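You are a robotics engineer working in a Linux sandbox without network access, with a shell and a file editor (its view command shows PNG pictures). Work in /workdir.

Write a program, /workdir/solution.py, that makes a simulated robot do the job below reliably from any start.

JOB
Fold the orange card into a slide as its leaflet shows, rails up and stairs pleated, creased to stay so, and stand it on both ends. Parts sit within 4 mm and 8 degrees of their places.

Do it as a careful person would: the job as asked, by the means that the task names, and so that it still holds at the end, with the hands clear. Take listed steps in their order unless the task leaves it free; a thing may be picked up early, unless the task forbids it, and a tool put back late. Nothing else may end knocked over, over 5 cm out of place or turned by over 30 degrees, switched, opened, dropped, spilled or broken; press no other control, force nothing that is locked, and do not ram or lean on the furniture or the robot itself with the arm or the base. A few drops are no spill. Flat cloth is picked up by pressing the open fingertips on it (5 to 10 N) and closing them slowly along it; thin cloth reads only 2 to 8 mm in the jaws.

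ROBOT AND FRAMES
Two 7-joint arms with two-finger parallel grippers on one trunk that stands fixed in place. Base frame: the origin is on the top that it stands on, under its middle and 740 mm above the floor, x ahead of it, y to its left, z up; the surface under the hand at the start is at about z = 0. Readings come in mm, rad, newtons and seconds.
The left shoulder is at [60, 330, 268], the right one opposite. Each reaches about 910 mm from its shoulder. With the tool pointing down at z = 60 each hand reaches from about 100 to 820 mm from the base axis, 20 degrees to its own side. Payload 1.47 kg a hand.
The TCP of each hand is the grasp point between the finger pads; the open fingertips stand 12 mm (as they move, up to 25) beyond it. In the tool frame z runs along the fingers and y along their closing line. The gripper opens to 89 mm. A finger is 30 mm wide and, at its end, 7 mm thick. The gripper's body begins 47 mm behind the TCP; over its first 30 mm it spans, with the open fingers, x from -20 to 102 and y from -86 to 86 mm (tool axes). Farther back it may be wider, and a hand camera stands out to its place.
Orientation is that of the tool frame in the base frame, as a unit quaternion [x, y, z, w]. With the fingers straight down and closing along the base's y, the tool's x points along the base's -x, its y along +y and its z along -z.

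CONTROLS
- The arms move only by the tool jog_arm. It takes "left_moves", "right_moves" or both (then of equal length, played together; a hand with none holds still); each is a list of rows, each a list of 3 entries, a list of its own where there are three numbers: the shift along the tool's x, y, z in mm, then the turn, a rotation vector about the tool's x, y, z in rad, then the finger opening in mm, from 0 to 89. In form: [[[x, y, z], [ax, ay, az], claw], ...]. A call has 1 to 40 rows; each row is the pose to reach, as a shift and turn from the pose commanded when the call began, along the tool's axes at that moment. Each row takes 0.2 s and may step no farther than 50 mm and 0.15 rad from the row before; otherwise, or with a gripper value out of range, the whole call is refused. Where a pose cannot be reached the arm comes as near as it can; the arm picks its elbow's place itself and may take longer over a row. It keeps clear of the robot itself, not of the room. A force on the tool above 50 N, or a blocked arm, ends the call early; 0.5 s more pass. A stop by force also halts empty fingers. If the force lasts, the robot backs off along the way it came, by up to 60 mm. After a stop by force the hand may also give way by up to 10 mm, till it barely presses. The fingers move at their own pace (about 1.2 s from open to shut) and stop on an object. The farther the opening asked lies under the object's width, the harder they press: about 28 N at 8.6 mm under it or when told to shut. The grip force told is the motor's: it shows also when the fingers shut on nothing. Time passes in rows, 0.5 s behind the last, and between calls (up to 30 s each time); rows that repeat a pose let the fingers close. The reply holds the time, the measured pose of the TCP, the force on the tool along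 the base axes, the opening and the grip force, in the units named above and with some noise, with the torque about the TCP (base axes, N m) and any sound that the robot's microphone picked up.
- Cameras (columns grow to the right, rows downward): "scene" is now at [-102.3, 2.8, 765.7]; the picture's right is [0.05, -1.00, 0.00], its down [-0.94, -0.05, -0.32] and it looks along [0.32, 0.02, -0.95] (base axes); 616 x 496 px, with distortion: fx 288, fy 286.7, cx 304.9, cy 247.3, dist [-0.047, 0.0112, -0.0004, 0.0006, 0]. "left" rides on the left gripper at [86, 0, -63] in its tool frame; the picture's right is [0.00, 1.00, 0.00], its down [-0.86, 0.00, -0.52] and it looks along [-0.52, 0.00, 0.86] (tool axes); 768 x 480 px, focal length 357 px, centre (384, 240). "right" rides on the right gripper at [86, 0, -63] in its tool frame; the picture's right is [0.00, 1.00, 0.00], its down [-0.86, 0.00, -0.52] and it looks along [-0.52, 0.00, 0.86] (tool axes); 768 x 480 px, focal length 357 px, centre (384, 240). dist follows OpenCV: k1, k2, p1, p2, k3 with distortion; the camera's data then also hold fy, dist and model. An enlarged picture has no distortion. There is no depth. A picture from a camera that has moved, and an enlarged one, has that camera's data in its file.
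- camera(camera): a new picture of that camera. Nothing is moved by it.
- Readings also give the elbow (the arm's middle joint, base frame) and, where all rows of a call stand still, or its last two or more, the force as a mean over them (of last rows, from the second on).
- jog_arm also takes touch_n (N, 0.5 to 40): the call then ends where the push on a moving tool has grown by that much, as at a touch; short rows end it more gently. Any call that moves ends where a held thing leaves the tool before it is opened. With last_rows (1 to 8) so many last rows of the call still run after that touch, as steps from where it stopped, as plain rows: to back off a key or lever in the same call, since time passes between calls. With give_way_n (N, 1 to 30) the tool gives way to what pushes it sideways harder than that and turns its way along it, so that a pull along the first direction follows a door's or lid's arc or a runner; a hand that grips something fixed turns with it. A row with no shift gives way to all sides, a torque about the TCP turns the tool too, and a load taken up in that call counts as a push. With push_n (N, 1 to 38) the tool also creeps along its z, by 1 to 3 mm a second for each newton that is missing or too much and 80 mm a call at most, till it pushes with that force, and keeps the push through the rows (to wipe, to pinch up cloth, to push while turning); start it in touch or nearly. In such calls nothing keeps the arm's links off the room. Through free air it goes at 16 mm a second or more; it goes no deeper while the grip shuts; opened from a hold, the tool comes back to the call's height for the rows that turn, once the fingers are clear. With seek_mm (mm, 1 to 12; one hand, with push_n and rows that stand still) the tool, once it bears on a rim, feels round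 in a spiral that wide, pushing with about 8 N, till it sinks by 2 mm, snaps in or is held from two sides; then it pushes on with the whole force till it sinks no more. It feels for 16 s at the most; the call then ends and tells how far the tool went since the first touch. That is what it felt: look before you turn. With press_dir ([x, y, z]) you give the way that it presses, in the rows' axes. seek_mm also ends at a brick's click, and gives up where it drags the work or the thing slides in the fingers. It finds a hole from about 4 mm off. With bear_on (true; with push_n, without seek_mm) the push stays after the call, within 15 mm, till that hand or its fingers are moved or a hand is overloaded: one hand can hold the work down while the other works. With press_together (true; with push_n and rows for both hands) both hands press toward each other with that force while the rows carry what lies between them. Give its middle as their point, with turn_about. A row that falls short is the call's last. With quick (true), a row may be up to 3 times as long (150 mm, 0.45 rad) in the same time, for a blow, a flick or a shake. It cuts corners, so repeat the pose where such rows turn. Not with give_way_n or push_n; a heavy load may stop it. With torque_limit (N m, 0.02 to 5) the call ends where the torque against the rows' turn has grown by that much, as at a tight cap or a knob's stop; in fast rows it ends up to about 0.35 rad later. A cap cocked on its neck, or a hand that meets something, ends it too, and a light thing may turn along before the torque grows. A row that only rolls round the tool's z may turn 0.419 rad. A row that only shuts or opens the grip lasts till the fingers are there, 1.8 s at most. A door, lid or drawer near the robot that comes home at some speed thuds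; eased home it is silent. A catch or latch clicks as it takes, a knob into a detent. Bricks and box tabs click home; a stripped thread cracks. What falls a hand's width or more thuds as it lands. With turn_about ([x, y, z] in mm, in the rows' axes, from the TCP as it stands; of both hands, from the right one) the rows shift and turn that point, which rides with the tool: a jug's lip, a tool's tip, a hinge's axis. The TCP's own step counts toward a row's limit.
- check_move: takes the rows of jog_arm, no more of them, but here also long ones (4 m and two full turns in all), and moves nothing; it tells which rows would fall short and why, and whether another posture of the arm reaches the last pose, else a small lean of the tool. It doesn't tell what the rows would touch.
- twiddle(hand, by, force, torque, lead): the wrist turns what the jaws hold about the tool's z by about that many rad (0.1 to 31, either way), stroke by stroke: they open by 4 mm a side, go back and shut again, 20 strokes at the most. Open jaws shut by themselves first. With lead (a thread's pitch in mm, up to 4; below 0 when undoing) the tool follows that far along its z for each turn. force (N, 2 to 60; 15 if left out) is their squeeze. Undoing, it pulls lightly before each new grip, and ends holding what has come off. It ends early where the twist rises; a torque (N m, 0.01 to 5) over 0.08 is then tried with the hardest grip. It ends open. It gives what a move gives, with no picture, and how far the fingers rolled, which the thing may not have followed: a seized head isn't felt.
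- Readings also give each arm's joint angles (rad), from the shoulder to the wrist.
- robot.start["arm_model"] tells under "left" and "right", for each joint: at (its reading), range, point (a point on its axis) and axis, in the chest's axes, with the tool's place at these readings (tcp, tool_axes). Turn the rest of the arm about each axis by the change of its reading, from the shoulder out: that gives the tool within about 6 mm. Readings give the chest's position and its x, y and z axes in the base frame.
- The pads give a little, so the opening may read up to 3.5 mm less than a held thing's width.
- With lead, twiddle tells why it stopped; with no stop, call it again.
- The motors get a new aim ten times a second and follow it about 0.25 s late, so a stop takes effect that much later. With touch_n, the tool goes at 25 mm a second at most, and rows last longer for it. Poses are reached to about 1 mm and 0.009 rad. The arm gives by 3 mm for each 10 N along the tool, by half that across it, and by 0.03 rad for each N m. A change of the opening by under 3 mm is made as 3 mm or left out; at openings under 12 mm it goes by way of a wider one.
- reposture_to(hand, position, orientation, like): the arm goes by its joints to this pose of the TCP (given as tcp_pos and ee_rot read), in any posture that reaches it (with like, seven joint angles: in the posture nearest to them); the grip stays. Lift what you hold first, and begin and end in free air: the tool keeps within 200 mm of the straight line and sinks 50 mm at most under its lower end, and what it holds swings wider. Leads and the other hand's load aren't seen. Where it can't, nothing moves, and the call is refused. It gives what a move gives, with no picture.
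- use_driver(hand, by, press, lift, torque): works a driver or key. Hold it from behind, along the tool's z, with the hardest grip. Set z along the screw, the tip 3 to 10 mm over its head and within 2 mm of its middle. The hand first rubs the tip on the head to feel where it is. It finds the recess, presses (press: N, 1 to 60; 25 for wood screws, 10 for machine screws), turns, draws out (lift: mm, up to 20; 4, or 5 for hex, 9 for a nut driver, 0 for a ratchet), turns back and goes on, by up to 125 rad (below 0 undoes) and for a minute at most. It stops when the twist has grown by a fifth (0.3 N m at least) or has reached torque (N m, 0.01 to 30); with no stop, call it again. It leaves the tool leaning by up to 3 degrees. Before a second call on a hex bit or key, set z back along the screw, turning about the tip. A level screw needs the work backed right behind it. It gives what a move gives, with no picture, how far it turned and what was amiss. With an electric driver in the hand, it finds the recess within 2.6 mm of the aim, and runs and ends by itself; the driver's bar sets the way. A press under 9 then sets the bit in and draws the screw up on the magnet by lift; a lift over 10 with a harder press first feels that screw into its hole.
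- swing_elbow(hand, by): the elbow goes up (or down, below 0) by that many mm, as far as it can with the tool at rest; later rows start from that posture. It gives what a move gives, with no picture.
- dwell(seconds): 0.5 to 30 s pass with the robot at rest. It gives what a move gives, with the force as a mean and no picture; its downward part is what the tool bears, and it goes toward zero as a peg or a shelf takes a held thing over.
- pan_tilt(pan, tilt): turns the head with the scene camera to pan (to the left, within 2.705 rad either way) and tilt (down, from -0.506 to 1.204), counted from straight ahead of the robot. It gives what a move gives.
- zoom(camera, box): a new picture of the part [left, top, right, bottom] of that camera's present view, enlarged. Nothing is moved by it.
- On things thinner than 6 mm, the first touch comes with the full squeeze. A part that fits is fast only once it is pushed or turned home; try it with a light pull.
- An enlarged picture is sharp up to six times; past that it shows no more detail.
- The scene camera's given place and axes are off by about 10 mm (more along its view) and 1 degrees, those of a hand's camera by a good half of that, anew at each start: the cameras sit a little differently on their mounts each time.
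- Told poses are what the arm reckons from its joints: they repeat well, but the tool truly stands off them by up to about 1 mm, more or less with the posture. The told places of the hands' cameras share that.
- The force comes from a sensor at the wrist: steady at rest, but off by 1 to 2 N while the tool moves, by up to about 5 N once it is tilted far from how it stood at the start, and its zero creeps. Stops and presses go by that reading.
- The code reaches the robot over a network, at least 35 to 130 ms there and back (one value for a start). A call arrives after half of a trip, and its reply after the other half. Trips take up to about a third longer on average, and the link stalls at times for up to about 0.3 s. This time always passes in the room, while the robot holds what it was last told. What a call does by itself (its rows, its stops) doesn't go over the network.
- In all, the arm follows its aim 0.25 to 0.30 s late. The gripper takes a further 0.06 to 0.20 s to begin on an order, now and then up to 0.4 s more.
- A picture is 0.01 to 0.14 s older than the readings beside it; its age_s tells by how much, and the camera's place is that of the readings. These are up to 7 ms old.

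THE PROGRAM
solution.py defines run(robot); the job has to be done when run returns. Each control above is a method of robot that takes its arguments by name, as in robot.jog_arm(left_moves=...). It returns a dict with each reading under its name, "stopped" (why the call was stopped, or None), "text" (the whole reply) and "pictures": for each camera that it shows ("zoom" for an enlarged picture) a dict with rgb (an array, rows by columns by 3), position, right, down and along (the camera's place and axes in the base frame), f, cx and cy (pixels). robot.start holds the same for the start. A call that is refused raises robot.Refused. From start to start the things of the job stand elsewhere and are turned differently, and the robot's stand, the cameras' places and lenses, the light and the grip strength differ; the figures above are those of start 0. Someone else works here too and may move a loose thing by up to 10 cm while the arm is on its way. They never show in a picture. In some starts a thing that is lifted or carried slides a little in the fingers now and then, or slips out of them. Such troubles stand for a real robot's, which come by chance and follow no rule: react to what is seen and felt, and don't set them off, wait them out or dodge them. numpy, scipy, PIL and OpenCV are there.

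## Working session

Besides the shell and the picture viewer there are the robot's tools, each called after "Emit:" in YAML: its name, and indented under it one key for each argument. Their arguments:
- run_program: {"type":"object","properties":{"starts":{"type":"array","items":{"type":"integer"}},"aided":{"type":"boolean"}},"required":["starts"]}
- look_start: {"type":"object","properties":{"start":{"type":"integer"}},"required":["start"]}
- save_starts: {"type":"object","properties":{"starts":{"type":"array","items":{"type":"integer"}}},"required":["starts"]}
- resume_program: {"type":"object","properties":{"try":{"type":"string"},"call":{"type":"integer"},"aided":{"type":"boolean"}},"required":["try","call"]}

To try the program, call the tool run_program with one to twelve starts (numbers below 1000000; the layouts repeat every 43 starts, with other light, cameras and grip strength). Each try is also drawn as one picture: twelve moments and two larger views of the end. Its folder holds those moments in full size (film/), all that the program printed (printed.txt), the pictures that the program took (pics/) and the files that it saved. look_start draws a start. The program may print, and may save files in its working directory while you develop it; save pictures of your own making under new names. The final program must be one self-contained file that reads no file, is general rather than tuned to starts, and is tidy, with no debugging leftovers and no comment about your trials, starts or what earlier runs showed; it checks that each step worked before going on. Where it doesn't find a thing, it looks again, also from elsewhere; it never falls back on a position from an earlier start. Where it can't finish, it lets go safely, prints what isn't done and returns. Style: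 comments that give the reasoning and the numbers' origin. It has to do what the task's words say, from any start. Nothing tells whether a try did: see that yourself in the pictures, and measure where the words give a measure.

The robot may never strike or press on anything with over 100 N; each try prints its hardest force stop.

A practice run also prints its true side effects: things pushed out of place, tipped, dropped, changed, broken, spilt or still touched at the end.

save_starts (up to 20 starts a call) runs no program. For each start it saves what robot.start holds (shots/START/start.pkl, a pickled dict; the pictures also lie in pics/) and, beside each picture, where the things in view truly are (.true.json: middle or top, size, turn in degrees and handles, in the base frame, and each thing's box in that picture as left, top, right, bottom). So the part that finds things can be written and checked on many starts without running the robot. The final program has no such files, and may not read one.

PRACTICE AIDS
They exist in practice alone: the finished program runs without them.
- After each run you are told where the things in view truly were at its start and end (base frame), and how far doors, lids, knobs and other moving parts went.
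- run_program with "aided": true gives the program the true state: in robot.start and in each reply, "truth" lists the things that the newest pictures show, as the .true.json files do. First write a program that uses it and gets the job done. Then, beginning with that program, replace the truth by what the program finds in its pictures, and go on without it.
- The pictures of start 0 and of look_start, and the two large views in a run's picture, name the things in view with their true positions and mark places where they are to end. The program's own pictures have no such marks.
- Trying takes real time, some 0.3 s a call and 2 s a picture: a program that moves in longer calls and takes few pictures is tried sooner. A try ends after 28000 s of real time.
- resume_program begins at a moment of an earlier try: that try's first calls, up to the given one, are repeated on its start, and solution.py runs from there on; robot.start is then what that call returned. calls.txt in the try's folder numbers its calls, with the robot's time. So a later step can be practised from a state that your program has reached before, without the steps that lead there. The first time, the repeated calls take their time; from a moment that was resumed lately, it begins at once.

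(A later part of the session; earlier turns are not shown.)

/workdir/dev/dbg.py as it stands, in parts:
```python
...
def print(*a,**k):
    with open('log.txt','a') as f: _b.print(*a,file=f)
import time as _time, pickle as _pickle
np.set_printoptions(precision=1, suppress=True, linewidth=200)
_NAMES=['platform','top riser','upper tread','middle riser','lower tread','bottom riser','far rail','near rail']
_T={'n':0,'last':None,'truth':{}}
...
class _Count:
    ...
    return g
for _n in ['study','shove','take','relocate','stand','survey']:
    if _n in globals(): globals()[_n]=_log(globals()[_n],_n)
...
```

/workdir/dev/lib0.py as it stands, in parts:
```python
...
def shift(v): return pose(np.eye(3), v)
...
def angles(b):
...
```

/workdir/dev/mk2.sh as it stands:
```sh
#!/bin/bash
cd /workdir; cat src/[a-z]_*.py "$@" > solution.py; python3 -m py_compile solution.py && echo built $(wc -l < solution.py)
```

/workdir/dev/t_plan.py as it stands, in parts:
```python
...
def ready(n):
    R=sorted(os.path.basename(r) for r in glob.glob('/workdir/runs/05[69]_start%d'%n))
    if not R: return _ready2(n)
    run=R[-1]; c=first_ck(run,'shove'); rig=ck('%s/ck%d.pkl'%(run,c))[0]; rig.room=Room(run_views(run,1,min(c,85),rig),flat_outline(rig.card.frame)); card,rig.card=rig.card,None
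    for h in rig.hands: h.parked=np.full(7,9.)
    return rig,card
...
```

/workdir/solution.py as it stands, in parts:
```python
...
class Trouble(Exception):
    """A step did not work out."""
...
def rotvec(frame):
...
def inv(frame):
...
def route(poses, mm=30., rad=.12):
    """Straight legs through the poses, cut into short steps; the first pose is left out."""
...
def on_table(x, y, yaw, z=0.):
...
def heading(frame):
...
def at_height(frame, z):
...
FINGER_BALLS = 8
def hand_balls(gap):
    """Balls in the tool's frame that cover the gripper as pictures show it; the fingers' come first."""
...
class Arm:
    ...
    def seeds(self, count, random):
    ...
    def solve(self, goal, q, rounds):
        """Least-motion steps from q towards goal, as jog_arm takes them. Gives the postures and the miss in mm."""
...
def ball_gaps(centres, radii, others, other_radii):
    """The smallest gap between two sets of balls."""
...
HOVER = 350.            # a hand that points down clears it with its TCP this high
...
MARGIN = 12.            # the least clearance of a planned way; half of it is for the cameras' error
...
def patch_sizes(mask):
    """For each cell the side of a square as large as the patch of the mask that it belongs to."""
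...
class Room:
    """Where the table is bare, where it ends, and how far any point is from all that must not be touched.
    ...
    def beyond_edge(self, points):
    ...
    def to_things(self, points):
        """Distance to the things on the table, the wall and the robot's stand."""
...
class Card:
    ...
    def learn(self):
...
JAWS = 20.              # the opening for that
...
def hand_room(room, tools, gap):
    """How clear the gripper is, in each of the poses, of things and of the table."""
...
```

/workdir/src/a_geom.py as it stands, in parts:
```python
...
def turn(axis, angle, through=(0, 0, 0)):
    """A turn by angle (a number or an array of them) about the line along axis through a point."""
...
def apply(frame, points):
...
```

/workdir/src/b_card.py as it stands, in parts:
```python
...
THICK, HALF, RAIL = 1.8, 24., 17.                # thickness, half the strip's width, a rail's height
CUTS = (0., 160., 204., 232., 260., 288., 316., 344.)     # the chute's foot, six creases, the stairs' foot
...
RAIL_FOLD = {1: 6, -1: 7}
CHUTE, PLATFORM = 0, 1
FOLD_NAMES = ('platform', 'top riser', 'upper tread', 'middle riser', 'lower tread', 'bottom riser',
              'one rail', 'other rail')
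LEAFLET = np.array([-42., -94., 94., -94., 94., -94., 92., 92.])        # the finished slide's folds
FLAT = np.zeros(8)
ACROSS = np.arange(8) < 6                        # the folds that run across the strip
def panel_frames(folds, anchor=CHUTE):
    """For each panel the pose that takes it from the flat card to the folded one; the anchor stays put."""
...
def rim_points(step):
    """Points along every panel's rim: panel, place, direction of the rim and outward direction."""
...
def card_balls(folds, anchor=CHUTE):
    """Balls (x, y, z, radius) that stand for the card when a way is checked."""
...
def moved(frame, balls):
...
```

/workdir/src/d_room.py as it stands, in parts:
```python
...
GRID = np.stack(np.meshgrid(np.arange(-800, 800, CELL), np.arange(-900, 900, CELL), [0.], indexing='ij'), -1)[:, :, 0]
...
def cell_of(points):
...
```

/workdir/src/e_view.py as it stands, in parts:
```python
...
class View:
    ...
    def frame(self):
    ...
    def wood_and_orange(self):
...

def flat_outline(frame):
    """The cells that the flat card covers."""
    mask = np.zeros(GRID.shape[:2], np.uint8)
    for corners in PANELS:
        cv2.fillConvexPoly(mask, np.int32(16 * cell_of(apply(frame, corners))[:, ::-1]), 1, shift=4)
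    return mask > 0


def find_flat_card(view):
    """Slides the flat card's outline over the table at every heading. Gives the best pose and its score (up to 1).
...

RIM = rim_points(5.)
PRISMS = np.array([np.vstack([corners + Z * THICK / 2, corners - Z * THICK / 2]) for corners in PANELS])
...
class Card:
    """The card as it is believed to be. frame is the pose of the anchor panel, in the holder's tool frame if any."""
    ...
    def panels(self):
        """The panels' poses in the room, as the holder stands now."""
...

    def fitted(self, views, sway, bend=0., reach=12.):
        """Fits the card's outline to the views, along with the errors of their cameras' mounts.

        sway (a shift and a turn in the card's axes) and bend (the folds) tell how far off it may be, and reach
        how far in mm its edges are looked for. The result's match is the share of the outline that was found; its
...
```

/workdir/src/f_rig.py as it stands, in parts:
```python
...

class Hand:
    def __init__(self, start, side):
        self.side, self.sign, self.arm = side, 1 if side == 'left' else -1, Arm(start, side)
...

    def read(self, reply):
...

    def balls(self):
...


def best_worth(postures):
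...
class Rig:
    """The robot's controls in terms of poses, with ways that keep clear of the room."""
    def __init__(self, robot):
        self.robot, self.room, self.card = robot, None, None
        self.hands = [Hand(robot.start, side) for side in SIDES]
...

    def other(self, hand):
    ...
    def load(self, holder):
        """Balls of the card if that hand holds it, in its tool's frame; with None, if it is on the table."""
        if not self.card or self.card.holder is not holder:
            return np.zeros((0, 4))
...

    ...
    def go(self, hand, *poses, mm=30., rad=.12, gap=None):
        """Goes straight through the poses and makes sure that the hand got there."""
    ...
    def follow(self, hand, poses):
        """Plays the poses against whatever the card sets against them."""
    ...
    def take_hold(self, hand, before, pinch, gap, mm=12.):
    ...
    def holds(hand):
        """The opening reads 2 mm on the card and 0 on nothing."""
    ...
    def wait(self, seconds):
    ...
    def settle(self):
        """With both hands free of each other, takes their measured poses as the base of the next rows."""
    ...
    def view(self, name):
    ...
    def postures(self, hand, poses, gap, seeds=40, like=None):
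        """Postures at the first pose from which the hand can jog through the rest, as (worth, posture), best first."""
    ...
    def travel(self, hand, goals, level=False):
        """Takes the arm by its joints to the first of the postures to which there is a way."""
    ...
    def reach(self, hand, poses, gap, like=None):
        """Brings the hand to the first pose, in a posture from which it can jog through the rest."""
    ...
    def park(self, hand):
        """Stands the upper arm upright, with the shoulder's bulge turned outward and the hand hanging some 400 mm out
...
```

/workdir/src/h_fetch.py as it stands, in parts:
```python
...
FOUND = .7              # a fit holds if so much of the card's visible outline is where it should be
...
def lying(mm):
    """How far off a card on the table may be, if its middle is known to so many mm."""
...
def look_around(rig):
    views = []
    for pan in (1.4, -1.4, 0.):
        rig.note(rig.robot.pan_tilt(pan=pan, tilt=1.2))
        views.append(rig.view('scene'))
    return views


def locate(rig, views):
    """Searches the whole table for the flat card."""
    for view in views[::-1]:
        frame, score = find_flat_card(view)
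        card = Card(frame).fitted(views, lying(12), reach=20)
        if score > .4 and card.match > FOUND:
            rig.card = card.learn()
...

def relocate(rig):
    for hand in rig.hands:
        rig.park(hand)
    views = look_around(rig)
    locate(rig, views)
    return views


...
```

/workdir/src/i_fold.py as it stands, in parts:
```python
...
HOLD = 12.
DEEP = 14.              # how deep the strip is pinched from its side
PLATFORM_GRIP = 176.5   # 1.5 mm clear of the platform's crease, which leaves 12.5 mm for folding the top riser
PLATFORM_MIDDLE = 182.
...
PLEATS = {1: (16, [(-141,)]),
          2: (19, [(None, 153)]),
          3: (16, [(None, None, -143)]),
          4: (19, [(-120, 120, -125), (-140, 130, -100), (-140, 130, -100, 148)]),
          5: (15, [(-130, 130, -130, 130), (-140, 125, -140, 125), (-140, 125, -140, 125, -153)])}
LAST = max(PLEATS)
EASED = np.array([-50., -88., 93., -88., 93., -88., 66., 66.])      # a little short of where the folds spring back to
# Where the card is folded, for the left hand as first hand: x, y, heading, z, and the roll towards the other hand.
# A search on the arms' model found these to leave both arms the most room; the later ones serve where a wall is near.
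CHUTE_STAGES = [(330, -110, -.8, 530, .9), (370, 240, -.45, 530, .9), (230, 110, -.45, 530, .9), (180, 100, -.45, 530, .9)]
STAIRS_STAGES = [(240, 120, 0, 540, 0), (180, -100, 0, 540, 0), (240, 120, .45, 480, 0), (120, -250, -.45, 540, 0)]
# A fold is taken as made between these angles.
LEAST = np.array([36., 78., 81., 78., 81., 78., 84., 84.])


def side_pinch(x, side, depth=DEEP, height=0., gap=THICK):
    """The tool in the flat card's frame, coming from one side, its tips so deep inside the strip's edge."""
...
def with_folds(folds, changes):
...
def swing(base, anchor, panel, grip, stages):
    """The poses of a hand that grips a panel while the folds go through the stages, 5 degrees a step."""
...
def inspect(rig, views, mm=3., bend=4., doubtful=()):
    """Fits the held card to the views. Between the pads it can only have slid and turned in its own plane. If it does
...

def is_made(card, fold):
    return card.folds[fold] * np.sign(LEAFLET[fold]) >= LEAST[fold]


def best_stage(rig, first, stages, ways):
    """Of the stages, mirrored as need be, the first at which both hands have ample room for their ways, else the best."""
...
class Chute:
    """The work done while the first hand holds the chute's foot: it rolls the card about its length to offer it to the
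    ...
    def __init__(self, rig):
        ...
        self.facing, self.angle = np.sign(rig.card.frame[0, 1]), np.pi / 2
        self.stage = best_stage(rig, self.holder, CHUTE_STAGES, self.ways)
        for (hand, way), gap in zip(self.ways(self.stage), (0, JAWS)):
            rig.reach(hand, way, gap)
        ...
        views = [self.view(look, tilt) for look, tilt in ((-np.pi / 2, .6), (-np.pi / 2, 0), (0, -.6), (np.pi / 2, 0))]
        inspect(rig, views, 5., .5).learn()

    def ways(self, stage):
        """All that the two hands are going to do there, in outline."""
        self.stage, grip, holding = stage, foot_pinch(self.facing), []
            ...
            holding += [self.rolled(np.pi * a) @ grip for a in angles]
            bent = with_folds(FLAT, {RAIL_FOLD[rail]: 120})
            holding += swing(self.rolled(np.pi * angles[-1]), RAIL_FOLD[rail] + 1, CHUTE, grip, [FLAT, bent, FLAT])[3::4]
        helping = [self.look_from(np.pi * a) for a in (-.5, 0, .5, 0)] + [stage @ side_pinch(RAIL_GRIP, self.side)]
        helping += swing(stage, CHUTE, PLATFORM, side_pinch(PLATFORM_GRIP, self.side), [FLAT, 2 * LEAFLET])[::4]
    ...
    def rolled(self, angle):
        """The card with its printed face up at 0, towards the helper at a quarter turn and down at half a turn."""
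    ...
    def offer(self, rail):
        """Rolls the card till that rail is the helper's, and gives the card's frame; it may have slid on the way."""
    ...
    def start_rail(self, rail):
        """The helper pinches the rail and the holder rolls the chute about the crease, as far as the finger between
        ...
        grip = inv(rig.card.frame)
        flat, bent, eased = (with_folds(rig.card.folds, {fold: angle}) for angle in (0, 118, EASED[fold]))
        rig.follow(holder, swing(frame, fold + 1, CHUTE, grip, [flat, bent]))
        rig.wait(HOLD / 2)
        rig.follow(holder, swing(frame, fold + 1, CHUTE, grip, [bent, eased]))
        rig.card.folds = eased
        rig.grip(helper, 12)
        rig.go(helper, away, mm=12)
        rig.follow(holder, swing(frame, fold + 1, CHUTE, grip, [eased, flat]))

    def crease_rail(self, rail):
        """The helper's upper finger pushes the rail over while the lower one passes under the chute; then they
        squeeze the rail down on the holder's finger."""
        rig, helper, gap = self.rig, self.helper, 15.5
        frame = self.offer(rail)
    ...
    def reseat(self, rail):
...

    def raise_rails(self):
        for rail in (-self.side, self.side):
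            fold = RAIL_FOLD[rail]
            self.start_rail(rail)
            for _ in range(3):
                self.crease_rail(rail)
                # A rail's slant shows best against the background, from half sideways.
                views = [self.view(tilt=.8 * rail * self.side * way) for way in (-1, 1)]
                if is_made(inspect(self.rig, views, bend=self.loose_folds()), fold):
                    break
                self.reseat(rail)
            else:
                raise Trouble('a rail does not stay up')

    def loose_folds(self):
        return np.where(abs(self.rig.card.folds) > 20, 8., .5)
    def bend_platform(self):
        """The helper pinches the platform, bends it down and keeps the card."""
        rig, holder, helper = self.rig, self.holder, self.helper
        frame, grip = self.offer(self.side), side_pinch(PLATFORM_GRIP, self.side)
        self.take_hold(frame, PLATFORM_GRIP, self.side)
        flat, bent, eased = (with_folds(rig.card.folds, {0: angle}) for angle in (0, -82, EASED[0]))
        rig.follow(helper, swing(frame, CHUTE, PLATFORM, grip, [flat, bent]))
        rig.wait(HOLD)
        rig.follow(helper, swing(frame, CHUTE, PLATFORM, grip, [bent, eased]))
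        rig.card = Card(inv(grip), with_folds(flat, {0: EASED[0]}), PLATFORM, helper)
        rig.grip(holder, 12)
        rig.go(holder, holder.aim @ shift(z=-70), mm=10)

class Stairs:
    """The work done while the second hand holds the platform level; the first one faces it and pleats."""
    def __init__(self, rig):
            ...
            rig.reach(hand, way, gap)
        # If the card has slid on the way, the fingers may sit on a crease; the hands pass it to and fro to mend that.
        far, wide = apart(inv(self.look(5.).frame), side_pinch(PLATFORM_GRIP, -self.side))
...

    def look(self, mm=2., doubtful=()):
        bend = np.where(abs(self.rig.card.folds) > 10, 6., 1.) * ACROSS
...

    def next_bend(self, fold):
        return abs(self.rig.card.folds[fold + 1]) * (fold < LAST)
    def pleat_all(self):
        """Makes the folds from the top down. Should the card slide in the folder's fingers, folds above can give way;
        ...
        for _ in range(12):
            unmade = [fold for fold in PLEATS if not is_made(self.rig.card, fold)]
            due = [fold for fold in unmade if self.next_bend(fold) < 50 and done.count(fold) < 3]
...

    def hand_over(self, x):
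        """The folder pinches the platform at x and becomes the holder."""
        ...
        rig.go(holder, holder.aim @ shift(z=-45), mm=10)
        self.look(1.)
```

```bash
cd /workdir; grep -n -B6 -A12 "left the\|leaves the" runs/061_start15/log.txt | cut -c1-200 | tail -30; cat runs/056_start6/printed.txt | cut -c1-400 | tail -8
```

```text
51-> start_rail [1] t366 call 219
52- fit26 t370 n1 match 1.00 moved [ 0.3 -0.8 -0.1] [-0.1  0.   0.1] chute err [-0.1  0.8  0.4] end err [ 0.2 -0.  -0.4]
53-     folds [-0.3 -0.1 -0.   0.1  0.1  0.1  0.  89.4] true [-0.3, -0.1, -0.0, 0.0, -0.0, -0.0, 0.0, 84.3]
54-> crease_rail [1] t404 call 235
55- fit27 t410 n1 match 0.99 moved [0.3 0.3 0. ] [-0.5  0.1 -0.1] chute err [-0.4  0.9  0.2] end err [ 0.5  0.5 -0.7]
56-     folds [-0.3 -0.1 -0.   0.1  0.1  0.1 65.7 89. ] true [-0.3, -0.1, -0.0, 0.0, -0.0, -0.0, 65.6, 84.3]
57:   stopped: stopped in row 3 (left hand): the held thing left the tool; the commanded pose is now the measured one
58- fit28 t448 n2 match 0.99 moved [-0.3  0.7  0.3] [ 0.2  0.  -0.2] chute err [-0.3  0.6 -0.9] end err [ 1.3 -0.4  0.7]
59-     folds [-0.4 -0.1 -0.   0.1  0.1  0.1 83.4 88.5] true [-0.3, -0.1, -0.0, 0.0, -0.0, -0.0, 79.7, 84.3]
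60- fit29 t454 n1 match 1.00 moved [ 0.2 -0.3 -0.4] [-0.2 -0.2  0.1] chute err [-0.2  0.7  0.6] end err [ 0.6  0.4 -0.6]
61-     folds [-0.3 -0.1 -0.   0.1  0.1  0.1 81.3 88. ] true [-0.3, -0.1, -0.0, 0.0, -0.0, -0.0, 79.7, 84.3]
62-> crease_rail [1] t470 call 263
63- fit30 t475 n1 match 0.99 moved [-0.7 -0.4 -0. ] [-0.5  0.   0.2] chute err [ 0.3  0.8 -0.1] end err [ 0.1  0.5 -0.9]
64-     folds [-0.4 -0.1 -0.1  0.1  0.1  0.1 79.9 87.6] true [-0.1, -0.4, -0.1, -0.0, -0.0, -0.0, 79.7, 84.3]
65- fit31 t513 n2 match 0.99 moved [-0.3  0.4  0.4] [ 0.3  0.1 -0.1] chute err [ 0.   0.2 -1.1] end err [ 0.3 -0.6  0.2]
66-     folds [-0.4 -0.1 -0.1  0.   0.1  0.  84.7 88.4] true [-0.1, -0.4, -0.1, -0.0, -0.0, -0.0, 81.9, 84.3]
67-> bend_platform [] t513 call 279
68- fit32 t519 n1 match 0.99 moved [-0.1 -0.2 -0.3] [-0.3 -0.1 -0. ] chute err [0.3 0.7 1.1] end err [ 0.7 -0.2 -0.5]
69-     folds [-0.4 -0.1 -0.1  0.   0.1  0.  82.7 87.9] true [-0.1, -0.4, -0.1, -0.0, -0.0, -0.0, 81.9, 84.3]
FAILED Trouble('the left arm was stopped on its way: stopped (left hand): the held thing left the tool; the commanded pose is now the measured one')
```

View /workdir/runs/056_start6/film.png

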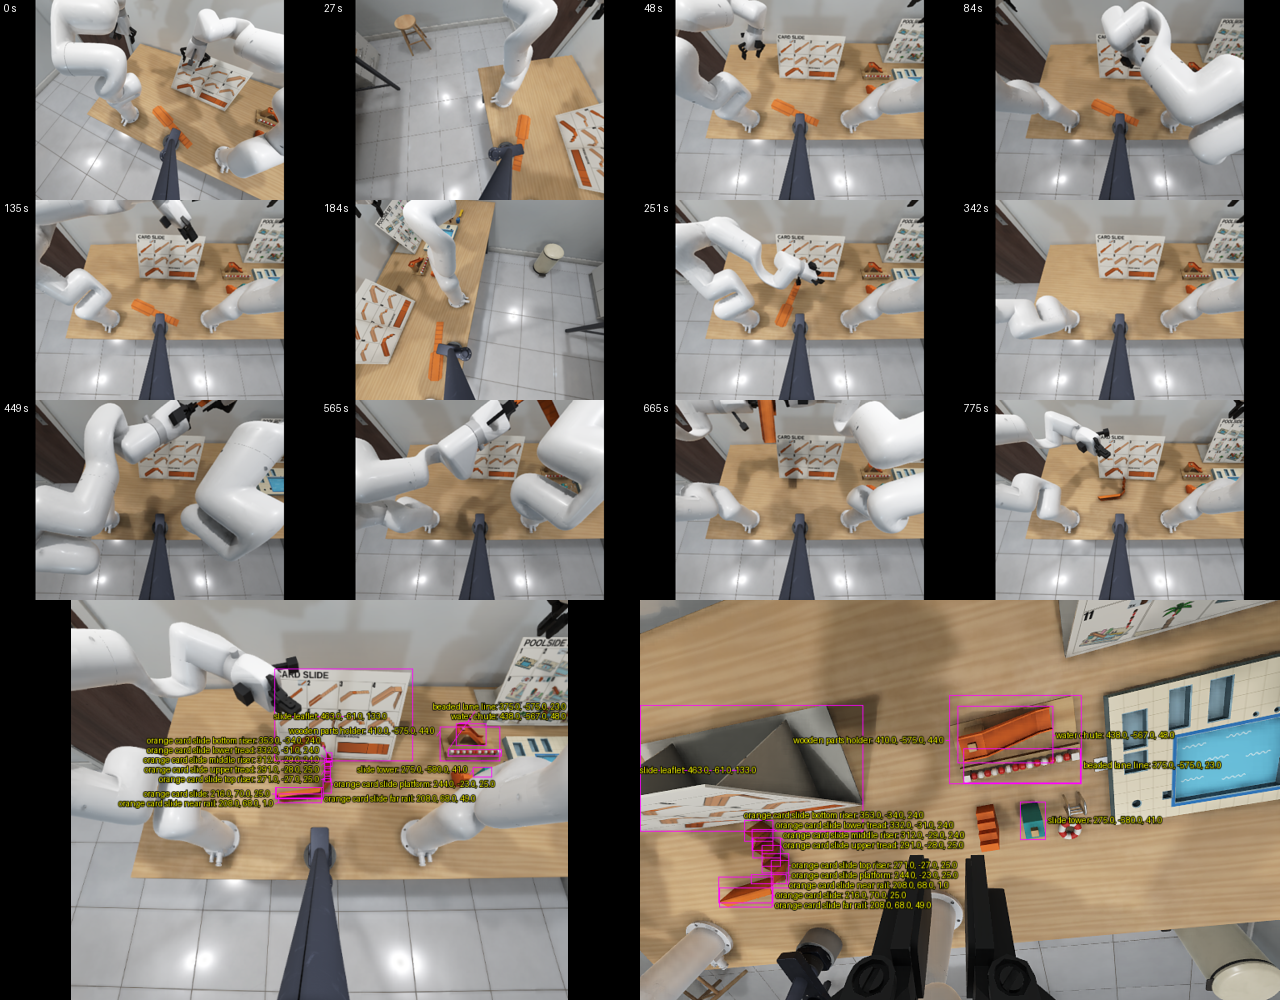

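```bash
cd /workdir; cp -r src src_068; python3 - <<'E'
import re
def sub(path, old, new, count=1):
    s=open(path).read()
    assert s.count(old)>=1, (path, old[:60])
    open(path,'w').write(s.replace(old,new) if count==0 else s.replace(old,new,count))

# ---- e_view: general shadow and search
s=open('src/e_view.py').read()
a=s.index('def flat_outline(frame):'); b=s.index('RIM = rim_points(5.)')
s=s[:a]+s[b:]
s=s.replace('''    def fitted(self, views, sway''','''    def shadow(self, eye=1e5 * Z):
        """The cells of the table that the card hides from eye."""
        corners = apply(self.panels(), PRISMS)
        mask = np.zeros(GRID.shape[:2], np.uint8)
        for behind in eye + (corners - eye) * eye[2] / (eye[2] - corners[..., 2:]):
            cv2.fillConvexPoly(mask, cv2.convexHull(np.int32(16 * cell_of(behind)[:, ::-1])), 1, shift=4)
        return mask > 0

    def sought(self, view, near=np.zeros(3)):
        """Slides the card, which lies about the origin, over the table at every heading, as it would look near a place.

        Orange inside its outline and wood around count for it, and the reverse against it; what is hidden does not
        count. Gives the card where it scores best, and that score (up to 1)."""
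        wood, orange = view.wood_and_orange()
        signed = orange.astype(np.float32) - wood
        window = tuple(slice(middle - 55, middle + 56) for middle in np.round(cell_of(np.zeros(3))).astype(int))
        found = []
        for yaw in np.radians(np.arange(0, 360, 3)):
            card = Card(turn(Z, yaw) @ self.frame, self.folds, self.anchor)
            inner = card.shadow(view.frame[:3, 3] - near)[window]
            ring = ndimage.binary_dilation(inner, iterations=4) & ~inner
            score = cv2.filter2D(signed, -1, np.float32(inner / inner.sum() - ring / ring.sum()) / 2)
            cell = np.unravel_index(score.argmax(), score.shape)
            found.append((Card(shift(*GRID[cell]) @ card.frame, self.folds, self.anchor), score[cell]))
        return max(found, key=lambda entry: entry[1])

    def fitted(self, views, sway''')
open('src/e_view.py','w').write(s)

sub('src/h_fetch.py','''        frame, score = find_flat_card(view)
        card = Card(frame).fitted(views, lying(12), reach=20)
''','''        card, score = Card(shift(-CUTS[-1] / 2, 0, THICK / 2)).sought(view)
        card = card.fitted(views, lying(12), reach=20)
''')
sub('src/h_fetch.py','flat_outline(rig.card.frame)','rig.card.shadow()',0)
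E
grep -n "flat_outline\|find_flat_card" src/*.py dev/data.py dev/dbg.py dev/ck.py dev/t_plan.py; cat dev/data.py | head -50; cat dev/ck.py | head -30
```

```text
dev/data.py:43:    for f,c in cards: im[flat_outline(f)]=c
dev/data.py:66:    c=Card(find_flat_card(park[-1])[0]).fitted(park,[12,12,.3,.002,.002,.05],reach=20).learn()
dev/data.py:67:    rig.room=Room(pre+park,flat_outline(c.frame)); vpark(rig); return rig,c
dev/data.py:80:    views=[View(p,rig.cameras[k],b,{}) for k,p,b in d['views']]; bare=Room(views[:6],flat_outline(d['card'])).bare
dev/data.py:85:    rig,views,d=load2(n); c=Card(d['card']); rig.room=Room(views,flat_outline(c.frame)); rig.truth=d['truth']; vpark(rig); return rig,c
dev/t_plan.py:6:    run=R[-1]; c=first_ck(run,'shove'); rig=ck('%s/ck%d.pkl'%(run,c))[0]; rig.room=Room(run_views(run,1,min(c,85),rig),flat_outline(rig.card.frame)); card,rig.card=rig.card,None
import sys,glob,pickle,time,json,os
sys.path.insert(0,'/workdir')
import numpy as np
from PIL import Image
_src=''.join(open(f).read() for f in sorted(glob.glob('/workdir/src/[a-z]_*.py')))
open('/tmp/sol_%d.py'%os.getpid(),'w').write(_src)
exec(compile(_src,'/tmp/sol_%d.py'%os.getpid(),'exec'))
np.set_printoptions(precision=2,suppress=True,linewidth=170)
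LAY=[n for n in range(32) if n!=5]
class Dummy:
    class Refused(Exception): pass
    def __init__(s,start): s.start=start
def survey_data(n):
    return pickle.load(open(glob.glob('/workdir/runs/03[2-5]_start%d/survey.pkl'%n)[0],'rb'))
def truth_card(truths,z=.9):
    """flat card's frame from truth lists"""
    mids={'orange card slide':(80,0),'platform':(182,0),'top riser':(218,0),'upper tread':(246,0),'middle riser':(274,0),'lower tread':(302,0),'bottom riser':(330,0)}
    U=[];P=[];yaw=None
    for t in truths:
        for th in (t['things'] if isinstance(t,dict) else t or []):
            k=th['name'].replace('orange card slide ','')
            if k in mids:
                U.append(mids[k][0]); P.append(th['centre'][:2])
                if 'yaw' in th and k=='orange card slide': yaw=np.radians(th['yaw'])
    if not U: return None
    U=np.array(U,float);P=np.array(P)
    if np.ptp(U)>150: d=np.polyfit(U,P,1)[0]; yaw=np.arctan2(d[1],d[0])
    if yaw is None: return None
    o=(P-np.outer(U,[np.cos(yaw),np.sin(yaw)])).mean(0)
    return on_table(*o,yaw,z)
def mkview(rig,entry,name='scene'):
    pic,truth,read=entry
    for h in rig.hands: h.read(read); h.aim=h.at
    return View(pic,rig.cameras[name],np.vstack([STAND_BALLS]+[h.balls() for h in rig.hands]),{h:h.at for h in rig.hands})
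def load(n):
    d=survey_data(n); d['start']['pictures']={'scene':d['pre0'][0]}; rig=Rig(Dummy(d['start']))
    pre=[mkview(rig,d['pre%g'%p]) for p in (1.4,-1.4,0)]
    park=[mkview(rig,d['park%g'%p]) for p in (1.4,-1.4,0)]
    return rig,pre,park,truth_card([d[k][1] for k in d if k!='start'])
def mapimg(room,cards=(),pts=(),box=(-450,750,-700,700),scale=1):
    im=np.zeros(GRID.shape[:2]+(3,),np.uint8); im[room.bare]=(200,170,120); im[~room.bare]=(60,60,60); im[room.beyond_edge(GRID)>0]=(120,140,170)
    im[room.to_things(GRID+[0,0,30])<.5]=(20,20,20); im[(room.to_things(GRID+[0,0,90])<.5)&(room.to_things(GRID+[0,0,30])>=.5)]=(110,110,110)
    for f,c in cards: im[flat_outline(f)]=c
    for p,c in pts:
        i,j=np.int32(cell_of(np.array(p))); im[i-1:i+2,j-1:j+2]=c
    a=np.int32(cell_of(np.array([box[0],box[2]])));b=np.int32(cell_of(np.array([box[1],box[3]])))
    return np.ascontiguousarray(im[a[0]:b[0],a[1]:b[1]][::-1,::-1])
def sheet(ims,cols,out,labels=None):
    h,w=ims[0].shape[:2]; rows=-(-len(ims)//cols); W=np.zeros((h*rows,w*cols,3),np.uint8)
    for k,im in enumerate(ims):
exec(open('/workdir/dev/data.py').read())
def ck(path):
    class U(pickle.Unpickler):
        def persistent_load(s,p):
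            if p[0]=='b':
                x=np.load(os.path.join('/workdir/runs',os.path.dirname(path),os.path.basename(p[1])) if not os.path.exists(p[1]) else p[1]); return x.astype(np.float32) if x.dtype==np.float16 else x
            return globals()[p[1]] if p[0]=='c' else Dummy(None)
    return U(open('/workdir/runs/'+path,'rb')).load()
def run_views(run,lo=0,hi=10**6,rig=None):
    out=[]
    for f in sorted(glob.glob('/workdir/runs/%s/pics/*.json'%run)):
        b=os.path.basename(f)[:-5]
        if 'true' in b: continue
        k,name=b.split('_')[:2]
        if not lo<=int(k)<=hi or name not in rig.cameras: continue
        p=json.load(open(f)); im=glob.glob(f[:-5]+'.[pj][np]g')[0]; p['rgb']=np.array(Image.open(im).convert('RGB'))
        v=View(p,rig.cameras[name],STAND_BALLS,{}); v.name=b; out.append(v)
    return out
def first_ck(run,word):
    import re
    return int(re.search(r'^> %s.* call (\d+)'%word,open('/workdir/runs/%s/log.txt'%run).read(),re.M).group(1))
```

```bash
cd /workdir; cat >> dev/data.py <<'E'
def flat_outline(f): return Card(f).shadow()
E
cat > dev/ed.py <<'E'
def sub(path, old, new, count=1):
    path='/workdir/src/'+path if '/' not in path else path
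    s=open(path).read()
    assert s.count(old)>=1, (path, old[:70])
    assert count==0 or s.count(old)==1, ('not unique', path, old[:70])
    open(path,'w').write(s.replace(old,new))
def between(path, a, b, new):
    path='/workdir/src/'+path if '/' not in path else path
    s=open(path).read(); i=s.index(a); j=s.index(b,i) if b else len(s)
    open(path,'w').write(s[:i]+new+s[j:])
E
python3 - <<'E'
import sys; sys.path.insert(0,'/workdir/dev')
from ed import *
# ---- rig: the card is never None
sub('f_rig.py',"self.robot, self.room, self.card = robot, None, None","self.robot, self.room, self.card = robot, None, Card(NOWHERE)")
sub('f_rig.py',"if not self.card or self.card.holder is not holder:","if self.card.holder is not holder:")
sub('f_rig.py',"class Hand:\n","NOWHERE = shift(z=-5000)        # the frame of a card that is yet to be found\n\n\nclass Hand:\n")
sub('h_fetch.py','''    for hand in rig.hands:
        if hand.at[2, 3] < HOVER:
            rig.go(hand, at_height(hand.aim, HOVER + 20))
    views = look_around(rig)
    rig.room = Room(views)
''','''    views = []
    if not rig.room:
        for hand in rig.hands:
            if hand.at[2, 3] < HOVER:
                rig.go(hand, at_height(hand.aim, HOVER + 20))
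        views = look_around(rig)
        rig.room = Room(views)
''')

# ---- folding
sub('i_fold.py',"PLATFORM_GRIP = 176.5   # 1.5 mm clear of the platform's crease, which leaves 12.5 mm for folding the top riser",
 "PLATFORM_GRIP = 177.5   # 2.5 mm clear of the platform's crease, which leaves 11.5 mm for folding the top riser")
sub('i_fold.py','''# A fold is taken as made between these angles.
LEAST = np.array([36., 78., 81., 78., 81., 78., 84., 84.])
''','''LEAST = np.array([36., 78., 81., 78., 81., 78., 84., 84.])          # a fold is taken as made from these angles on
''')
sub('i_fold.py','''EASED = np.array([-50., -88., 93., -88., 93., -88., 66., 66.])      # a little short of where the folds spring back to
''','''SET = np.array([-50., -84., 88., -84., 88., -84., 89., 89.])        # where the folds spring back to, while the card hangs
EASED = np.array([-50., -88., 93., -88., 93., -88., 66., 66.])      # and where the fingers let go of them
''')
sub('i_fold.py','''def is_made(card, fold):
    return card.folds[fold] * np.sign(LEAFLET[fold]) >= LEAST[fold]
''','''def bent(card):
    return np.flatnonzero(abs(card.folds) > 20)


def unmade(card):
    return np.flatnonzero(card.folds * np.sign(LEAFLET) < LEAST)
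''')
sub('i_fold.py','''        self.stage = best_stage(rig, self.holder, CHUTE_STAGES, self.ways)
''','''        rig.park(self.helper)
        self.stage = best_stage(rig, self.holder, CHUTE_STAGES, self.ways)
''')
sub('i_fold.py',"inspect(rig, views, 5., .5).learn()","inspect(rig, views, 5., self.loose_folds(), bent(rig.card)).learn()")
sub('i_fold.py','''            bent = with_folds(FLAT, {RAIL_FOLD[rail]: 120})
            holding += swing(self.rolled(np.pi * angles[-1]), RAIL_FOLD[rail] + 1, CHUTE, grip, [FLAT, bent, FLAT])[3::4]
''','''            over = with_folds(FLAT, {RAIL_FOLD[rail]: 120})
            holding += swing(self.rolled(np.pi * angles[-1]), RAIL_FOLD[rail] + 1, CHUTE, grip, [FLAT, over, FLAT])[3::4]
''')
sub('i_fold.py','''        flat, bent, eased = (with_folds(rig.card.folds, {fold: angle}) for angle in (0, 118, EASED[fold]))
        rig.follow(holder, swing(frame, fold + 1, CHUTE, grip, [flat, bent]))
        rig.wait(HOLD / 2)
        rig.follow(holder, swing(frame, fold + 1, CHUTE, grip, [bent, eased]))
        rig.card.folds = eased
''','''        flat, over, eased = (with_folds(rig.card.folds, {fold: angle}) for angle in (0, 118, EASED[fold]))
        rig.card.folds = eased
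        rig.follow(holder, swing(frame, fold + 1, CHUTE, grip, [flat, over]))
        rig.wait(HOLD / 2)
        rig.follow(holder, swing(frame, fold + 1, CHUTE, grip, [over, eased]))
''')
sub('i_fold.py','''        rig.go(helper, away, mm=12)
        rig.card.folds[RAIL_FOLD[rail]] = 89.
''','''        rig.go(helper, away, mm=12)
        rig.card.folds[fold] = SET[fold]
        # A rail's slant shows best against the background, from half sideways.
        views = [self.view(tilt=.8 * rail * self.side * way) for way in (-1, 1)]
        inspect(rig, views, bend=self.loose_folds(), doubtful=[fold])
''')
sub('i_fold.py',"rig, helper, gap = self.rig, self.helper, 15.5","rig, helper, fold, gap = self.rig, self.helper, RAIL_FOLD[rail], 15.5")
between('i_fold.py','    def raise_rails(self):','    def loose_folds','''    def raise_rails(self):
        """A rail that stays short is creased twice more at most, with the stop set anew."""
        for rail in (-self.side, self.side):
            fold = RAIL_FOLD[rail]
            for attempt in range(3):
                if self.rig.card.folds[fold] > SET[fold] - 3.5:
                    break
                if fold not in bent(self.rig.card):
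                    self.start_rail(rail)
                elif attempt:
                    self.reseat(rail)
                self.crease_rail(rail)

''')
between('i_fold.py','''        frame, grip = self.offer(self.side), side_pinch(PLATFORM_GRIP''','''        rig.grip(holder, 12)
        rig.go(holder, holder.aim @ shift(z=-70)''','''        frame, grip = self.offer(self.side), side_pinch(PLATFORM_GRIP, self.side)
        self.take_hold(rig.card.panels()[PLATFORM], PLATFORM_GRIP, self.side)
        flat, over, eased = (with_folds(rig.card.folds, {0: angle}) for angle in (None, -82, EASED[0]))
        rig.card.folds = eased
        rig.follow(helper, swing(frame, CHUTE, PLATFORM, grip, [flat, over]))
        rig.wait(HOLD)
        rig.follow(helper, swing(frame, CHUTE, PLATFORM, grip, [over, eased]))
        rig.card = Card(inv(grip), eased, PLATFORM, helper)
''')
between('i_fold.py','''        # If the card has slid on the way, the fingers''','''    def ways(self, stage):
        """The folder needs''','''        self.look(5., [fold for fold in bent(rig.card) if ACROSS[fold]][-3:]).learn()
        # If the card has slid on the way, the fingers may sit on a crease; the hands pass it to and fro to mend that.
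        for _ in range(3):
            slid = rig.card.frame @ side_pinch(PLATFORM_GRIP, -self.side)
            if abs(slid[0, 3]) < 2 and abs(slid[2, 3]) < 4 and np.linalg.norm(rotvec(slid)) < .04:
                break
            self.hand_over(PLATFORM_MIDDLE)
            self.hand_over(PLATFORM_GRIP)

''')
between('i_fold.py','    def look(self, mm=2.','    def next_bend','''    def look(self, mm, doubtful):
        """Either hand sees the strip edge on, which tells the folds; the two together also tell how deep it sits."""
        views = [self.rig.view(hand.side) for hand in (self.folder, self.holder)]
        return inspect(self.rig, views, mm, np.where(abs(self.rig.card.folds) > 10, 6., 1.) * ACROSS, doubtful)

    def moves(self, base, fold, folds, extra=0.):
        """The folder's poses for one fold: before the card, pinching it, folding, easing, and before it again."""
        past, stages = PLEATS[fold]
        grip = side_pinch(CUTS[fold + 1] + past + 15, self.side)
        stages = [with_folds(folds, dict(enumerate(stage, 1))) for stage in stages]
        stages[-1][fold] += extra
        eased = np.where((np.arange(8) <= fold) & (stages[-1] != folds), EASED, folds)
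        start, back = base @ panel_frames(folds, PLATFORM)[fold + 1] @ grip, shift(z=-45)
        easing = swing(base, PLATFORM, fold + 1, grip, [stages[-1], eased])
        return [start @ back, start, swing(base, PLATFORM, fold + 1, grip, [folds] + stages), easing, easing[-1] @ back]

    def pleat(self, fold, extra=0.):
        """Makes one fold, and tells by how much it is seen to be short."""
        rig, folder, card = self.rig, self.folder, self.rig.card
        # The fingers reach up to 21 mm past the next crease; they open for what bend it has, and press it flat.
        gap = 14 + 2 * 21 * np.tan(np.radians(self.next_bend(fold)))
        card.folds[fold + 1:fold + 2] *= fold == LAST
        before, pinch, folding, easing, after = self.moves(card.panels()[PLATFORM], fold, card.folds, extra)
        with suppress(Missed):
            rig.take_hold(folder, before, pinch, gap)
            card.folds[1:fold + 1] = SET[1:fold + 1]
            rig.follow(folder, folding)
            rig.wait(HOLD)
            rig.follow(folder, easing)
            rig.grip(folder, gap)
            rig.go(folder, after, mm=10)
        return abs(SET[fold]) - abs(self.look(2., range(max(1, fold - 2), fold + 1)).folds[fold])

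''')
between('i_fold.py','''            unmade = [fold for fold in PLEATS''','    def hand_over','''            wanting = [fold for fold in unmade(self.rig.card) if fold in PLEATS]
            due = [fold for fold in wanting if self.next_bend(fold) < 50 and done.count(fold) < 3]
            if not due and done[-1:] == [LAST] and (not wanting or done[-2:] == [LAST, LAST]):
                return
            done.append(fold := min(due, default=LAST))
            short = self.pleat(fold)
            # A tread has no stop, so it comes out short if the fingers sit a little off; 1 / 0.6 of that is added.
            if LEAFLET[fold] > 0 and 3 < short < 10:
                self.pleat(fold, min(short / .6, 8))

''')
sub('i_fold.py','''        self.look(1.)
''','''        self.look(1., [0])
''')
E
cat > src/j_stand.py <<'E'
# --------------------------------------------------------------------------------------- standing it up

CLEAR = 32.                                             # the opening with which the fingers draw off the platform
SAG = np.array([3.4, 2.1, 0, .9, 0, 0, 0, 0])           # measured: so the folds open from hanging to standing
FEET = [0, 6], np.outer([0, CUTS[-1]], X)[:, None]      # the two ends: their panels and their places on the flat card


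def feet_of(panels):
    return apply(panels[FEET[0]], FEET[1])[:, 0]


def standing(folds):
    """The platform's frame when the slide stands along x with the middle between its ends at the origin."""
    feet = feet_of(panel_frames(folds, PLATFORM))
    span = feet[1] - feet[0]
    return turn(Y, np.arctan2(span[2], span[0])) @ shift(*-feet.mean(0))


def on_its_side(card, up):
    """The anchor's frame when the card lies about the origin with that side (1 for +y, -1 for -y) up."""
    return shift(z=HALF + THICK / 2) @ turn(X, up * np.pi / 2) @ shift(*-card_balls(card.folds, card.anchor)[:, :3].mean(0))


def setting_way(tool):
    back = tool @ shift(z=-70)
    return [shift(z=120) @ tool, tool, back, shift(z=120) @ back]


def setting_postures(rig, hand, rest, grip):
    """Postures from which the hand can put the card down well inside the table and away from everything, as
    (worth, posture), best first. rest is the anchor's frame about the origin, and grip the tool's in that."""
    card, room = rig.card, rig.room
    spots = rig.random.uniform([-500, -700, -np.pi], [700, 700, np.pi], (20000, 3))
    frames = on_table(*spots.T) @ rest
    tools = frames @ grip
    outline = apply(frames, card_balls(card.folds, card.anchor)[:, :3])
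    # The wrist lies 270 mm behind the TCP, and works well from 250 to 680 mm off the shoulder.
    wrist = (tools @ shift(z=-270))[:, :3, 3]
    far = np.linalg.norm(wrist - hand.arm.points[1], axis=-1)
    space = np.min([room.to_things(outline).min(-1), -room.beyond_edge(outline).max(-1) - 40, room.to_things(wrist) - 40,
                    hand_room(room, tools, CLEAR) + 30, far - 250, 680 - far], 0)
    good = np.flatnonzero(space > 2 * MARGIN)
    if not len(good):
        return []
    good = np.resize(good, 2400)
    ways = np.array(setting_way(tools[good]))
    q, miss = hand.arm.solve(ways[0], hand.arm.seeds(len(good), rig.random), 30)
    q, good, ways = q[miss < .5], good[miss < .5], ways[:, miss < .5]
    worth = rig.worth(hand, q, route(ways, 40), CLEAR) + np.minimum(space[good], 80) / 2 - 2 * abs(q - hand.q).sum(-1)
    return [(worth[i], q[i]) for i in np.argsort(-worth)[:12] if worth[i] > -np.inf]


def standing_postures(rig, hand):
    return setting_postures(rig, hand, standing(rig.card.folds + SAG), side_pinch(PLATFORM_MIDDLE, hand.sign))


def pass_to_setter(rig, stairs):
    """Leaves the slide with the hand that can better stand it, pinched in the middle of the platform: a carried card
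    creeps in the fingers by about 1 mm a metre, and they must not get on to a crease."""
    stairs.hand_over(PLATFORM_MIDDLE)
    holder, folder = (best_worth(standing_postures(rig, hand)) for hand in (stairs.holder, stairs.folder))
    if folder > holder + 10:
        stairs.hand_over(PLATFORM_MIDDLE)
    rig.park(stairs.folder)


def lower(rig, hand, tool):
    """Lowers the slide to about that pose, till its stairs are seen to bear their share.

    A crease that opens does not close again. Each mm too low opens the top riser by 0.8 degrees, and each mm that the
    slide drops from the fingers by half of that. The stairs' foot tells the height far better than the table does."""
    def foot(folds):
        return feet_of(tool @ hanging.frame @ panel_frames(folds, PLATFORM))[1, 2]

    hanging = rig.card
    for z in np.arange(2, -4.1, -.75):
        rig.go(hand, shift(z=z) @ tool, mm=1.5)
        seen = hanging.fitted([rig.view(hand.side)], np.zeros(6), 3 * SAG, reach=6)
        if foot(seen.folds) > foot(hanging.folds + SAG) - .8:       # the arm moves in steps of about 1 mm
            return


def release(rig):
    """Opens the holding fingers, gently at first, and draws them off the card."""
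    card, hand = rig.card, rig.card.holder
    rig.card = Card(hand.at @ card.frame, card.folds, card.anchor)
    rig.grip(hand, 6)
    rig.grip(hand, CLEAR)
    rig.go(hand, hand.aim @ shift(z=-70), mm=6)


def stand(rig):
    """Carries the slide level, as tilting opens its creases, and stands it on the table."""
    hand = rig.card.holder
    rig.travel(hand, [q for _, q in standing_postures(rig, hand)], level=True)
    spot = hand.aim @ rig.card.frame
    spot = on_table(*(spot @ inv(standing(rig.card.folds + SAG)))[:2, 3], heading(spot))
    for height in (20, 8):
        card = inspect(rig, [rig.view(hand.side)], 2., 2. * ACROSS, [0, 1]).learn()
        tool = spot @ standing(card.folds + SAG) @ inv(card.frame)
        rig.go(hand, shift(z=height) @ tool, mm=15)
    lower(rig, hand, tool)
    rig.card.folds += SAG
    release(rig)
    card = rig.card.fitted([rig.view(hand.side)], [3, 3, 3, .03, .03, .03], 4. * ACROSS, reach=15)
    rig.go(hand, shift(z=120) @ hand.aim)
    rig.park(hand)
    panels = card.panels()
    if card.match < FOUND or abs(feet_of(panels)[:, 2]).max() > 6 or abs(panels[PLATFORM][2, 1]) > .1:
        raise Trouble('the slide does not stand on both ends')
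    rig.card = card


E
cat > src/k_job.py <<'E'
# ---------------------------------------------------------------------------------------- the whole job

def find_fallen(rig):
    """Searches the table for the folded card, on either side or on its ends."""
    card = rig.card = Card(NOWHERE, rig.card.folds, PLATFORM)
    for hand in rig.hands:
        rig.park(hand)
    views, fits = look_around(rig), []
    for view in views:
        # It is what is orange now where the table was bare.
        sizes = patch_sizes(view.wood_and_orange()[1] & rig.room.bare)
        if sizes.max() > HALF:
            for rest in (on_its_side(card, 1), on_its_side(card, -1), standing(card.folds)):
                guess, _ = Card(rest, card.folds, PLATFORM).sought(view, GRID[sizes == sizes.max()].mean(0))
                fits.append(guess.fitted(views, [6, 6, 6, .03, .03, .03], 5. * ACROSS, reach=15))
    card = max(fits, key=lambda rival: rival.merit, default=card)
    if card.match < FOUND:
        raise Trouble('the fallen card is not to be seen on the table')
    rig.card = card


def pick_up(rig):
    """Takes the fallen card by its platform, each hand from the side of it that it works on."""
    def way(hand):
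        return setting_way(rig.card.panels()[PLATFORM] @ side_pinch(PLATFORM_MIDDLE, hand.sign))[::-1]

    find_fallen(rig)
    hand = max(rig.hands, key=lambda hand: best_worth(rig.postures(hand, way(hand), CLEAR, 120)))
    rig.reach(hand, way(hand), CLEAR)
    views = []
    for step in (0, 1):
        rig.go(hand, way(hand)[step])
        views.append(rig.view(hand.side))
        card = rig.card.fitted(views, [4, 4, 4, .03, .03, .03], 4. * ACROSS, reach=15)
        if card.match < FOUND:
            raise Trouble('the fallen card is not where the head saw it')
        rig.card = card
    _, before, pinch, lifted = way(hand)
    rig.take_hold(hand, before, pinch, CLEAR)
    rig.card = Card(inv(pinch) @ card.frame, card.folds, PLATFORM, hand)
    rig.go(hand, lifted, mm=15)


def carry_on(rig):
    """Takes the job from wherever it stands to its end."""
    if not rig.card.holder:
        (pick_up if len(bent(rig.card)) else fetch)(rig)
    if rig.card.anchor == CHUTE:
        chute = Chute(rig)
        chute.raise_rails()
        chute.bend_platform()
    stairs = Stairs(rig)
    stairs.pleat_all()
    pass_to_setter(rig, stairs)
    stand(rig)


def back_off(rig):
    """After a trouble, notes whether the card is still held, and draws the free fingers away from it."""
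    rig.settle()
    card = rig.card
    balls = moved(card.panels()[card.anchor], card_balls(card.folds, card.anchor))
    if card.holder and not rig.holds(card.holder):
        rig.card = Card(NOWHERE, card.folds)
    for hand in rig.hands:
        if hand is not rig.card.holder:
            rig.grip(hand, max(hand.gap, JAWS))
            fingers = moved(hand.at, hand_balls(hand.gap)[:FINGER_BALLS])
            if hand is not card.holder and ball_gaps(fingers[:, :3], fingers[:, 3], balls[:, :3], balls[:, 3]) < 2 * MARGIN:
                rig.go(hand, hand.aim @ shift(z=-70), mm=10)


def lay_down(rig):
    """Lays the held card on its side on a free spot. A hand that holds the chute's foot lies level, and stays 40 mm up."""
    card, hand = rig.card, rig.card.holder
    grip = inv(card.frame)
    up = np.sign(grip[1, 0] - grip[1, 2])           # the camera or the wrist is to be on top
    rest = shift(z=2 if card.anchor == PLATFORM else 40) @ on_its_side(card, up)
    rig.park(rig.other(hand))
    rig.travel(hand, [q for _, q in setting_postures(rig, hand, rest, grip)])
    rig.go(hand, shift(z=-120) @ hand.aim, mm=15)
    release(rig)
    rig.go(hand, shift(z=120) @ hand.aim)


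def run(robot):
    rig, trouble = Rig(robot), None
    for _ in range(6):
        try:
            if trouble:
                back_off(rig)
            carry_on(rig)
            print('The slide stands on both ends.')
            break
        except (Trouble, robot.Refused) as new:
            print(f'Trouble: {(trouble := new)}.')
    else:
        with suppress(Trouble, robot.Refused):
            back_off(rig)
            if rig.card.holder:
                lay_down(rig)
            for hand in rig.hands if rig.room else []:
                rig.park(hand)
        print('Not done: the slide does not stand' + (', and a hand still holds the card.' if rig.card.holder else '.'))
    for fold in unmade(rig.card):
        print(f'Not done: the {FOLD_NAMES[fold]} is folded by {abs(rig.card.folds[fold]):.0f} degrees only.')
E
sed -i "s/'one rail', 'other rail')/'left rail', 'right rail')/" src/b_card.py
cat > dev/r1.py <<'E'
_run=run
_Rig=Rig.__init__
def _Rig2(self,robot): _Rig(self,_Count(robot)); _T['rig']=self
Rig.__init__=_Rig2
@_guard
def run(robot):
    _T['ck']=1; _run(robot); print('END',_T['last']['time_s'],_T['rig'].card.folds)
E
sed -i "s/for _n in \['study','shove','take','relocate','stand','survey'\]/for _n in ['study','shove','take','relocate','stand','survey','pick_up','back_off','lay_down']/" dev/dbg.py
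python3 - <<'E'
import sys; sys.path.insert(0,'/workdir/dev')
from ed import *
sub('/workdir/dev/dbg.py',"    with open('log.txt','a') as f: _b.print(*a,file=f)\n","    with open('log.txt','a') as f: _b.print(*a,file=f)\n    if str(a[0]).startswith(('Trouble','Not done')): _b.print(*a)\n")
E
dev/mk2.sh dev/dbg.py dev/r1.py; python3 -m pyflakes solution.py 2>/dev/null | head
```

```text
built 1944
```

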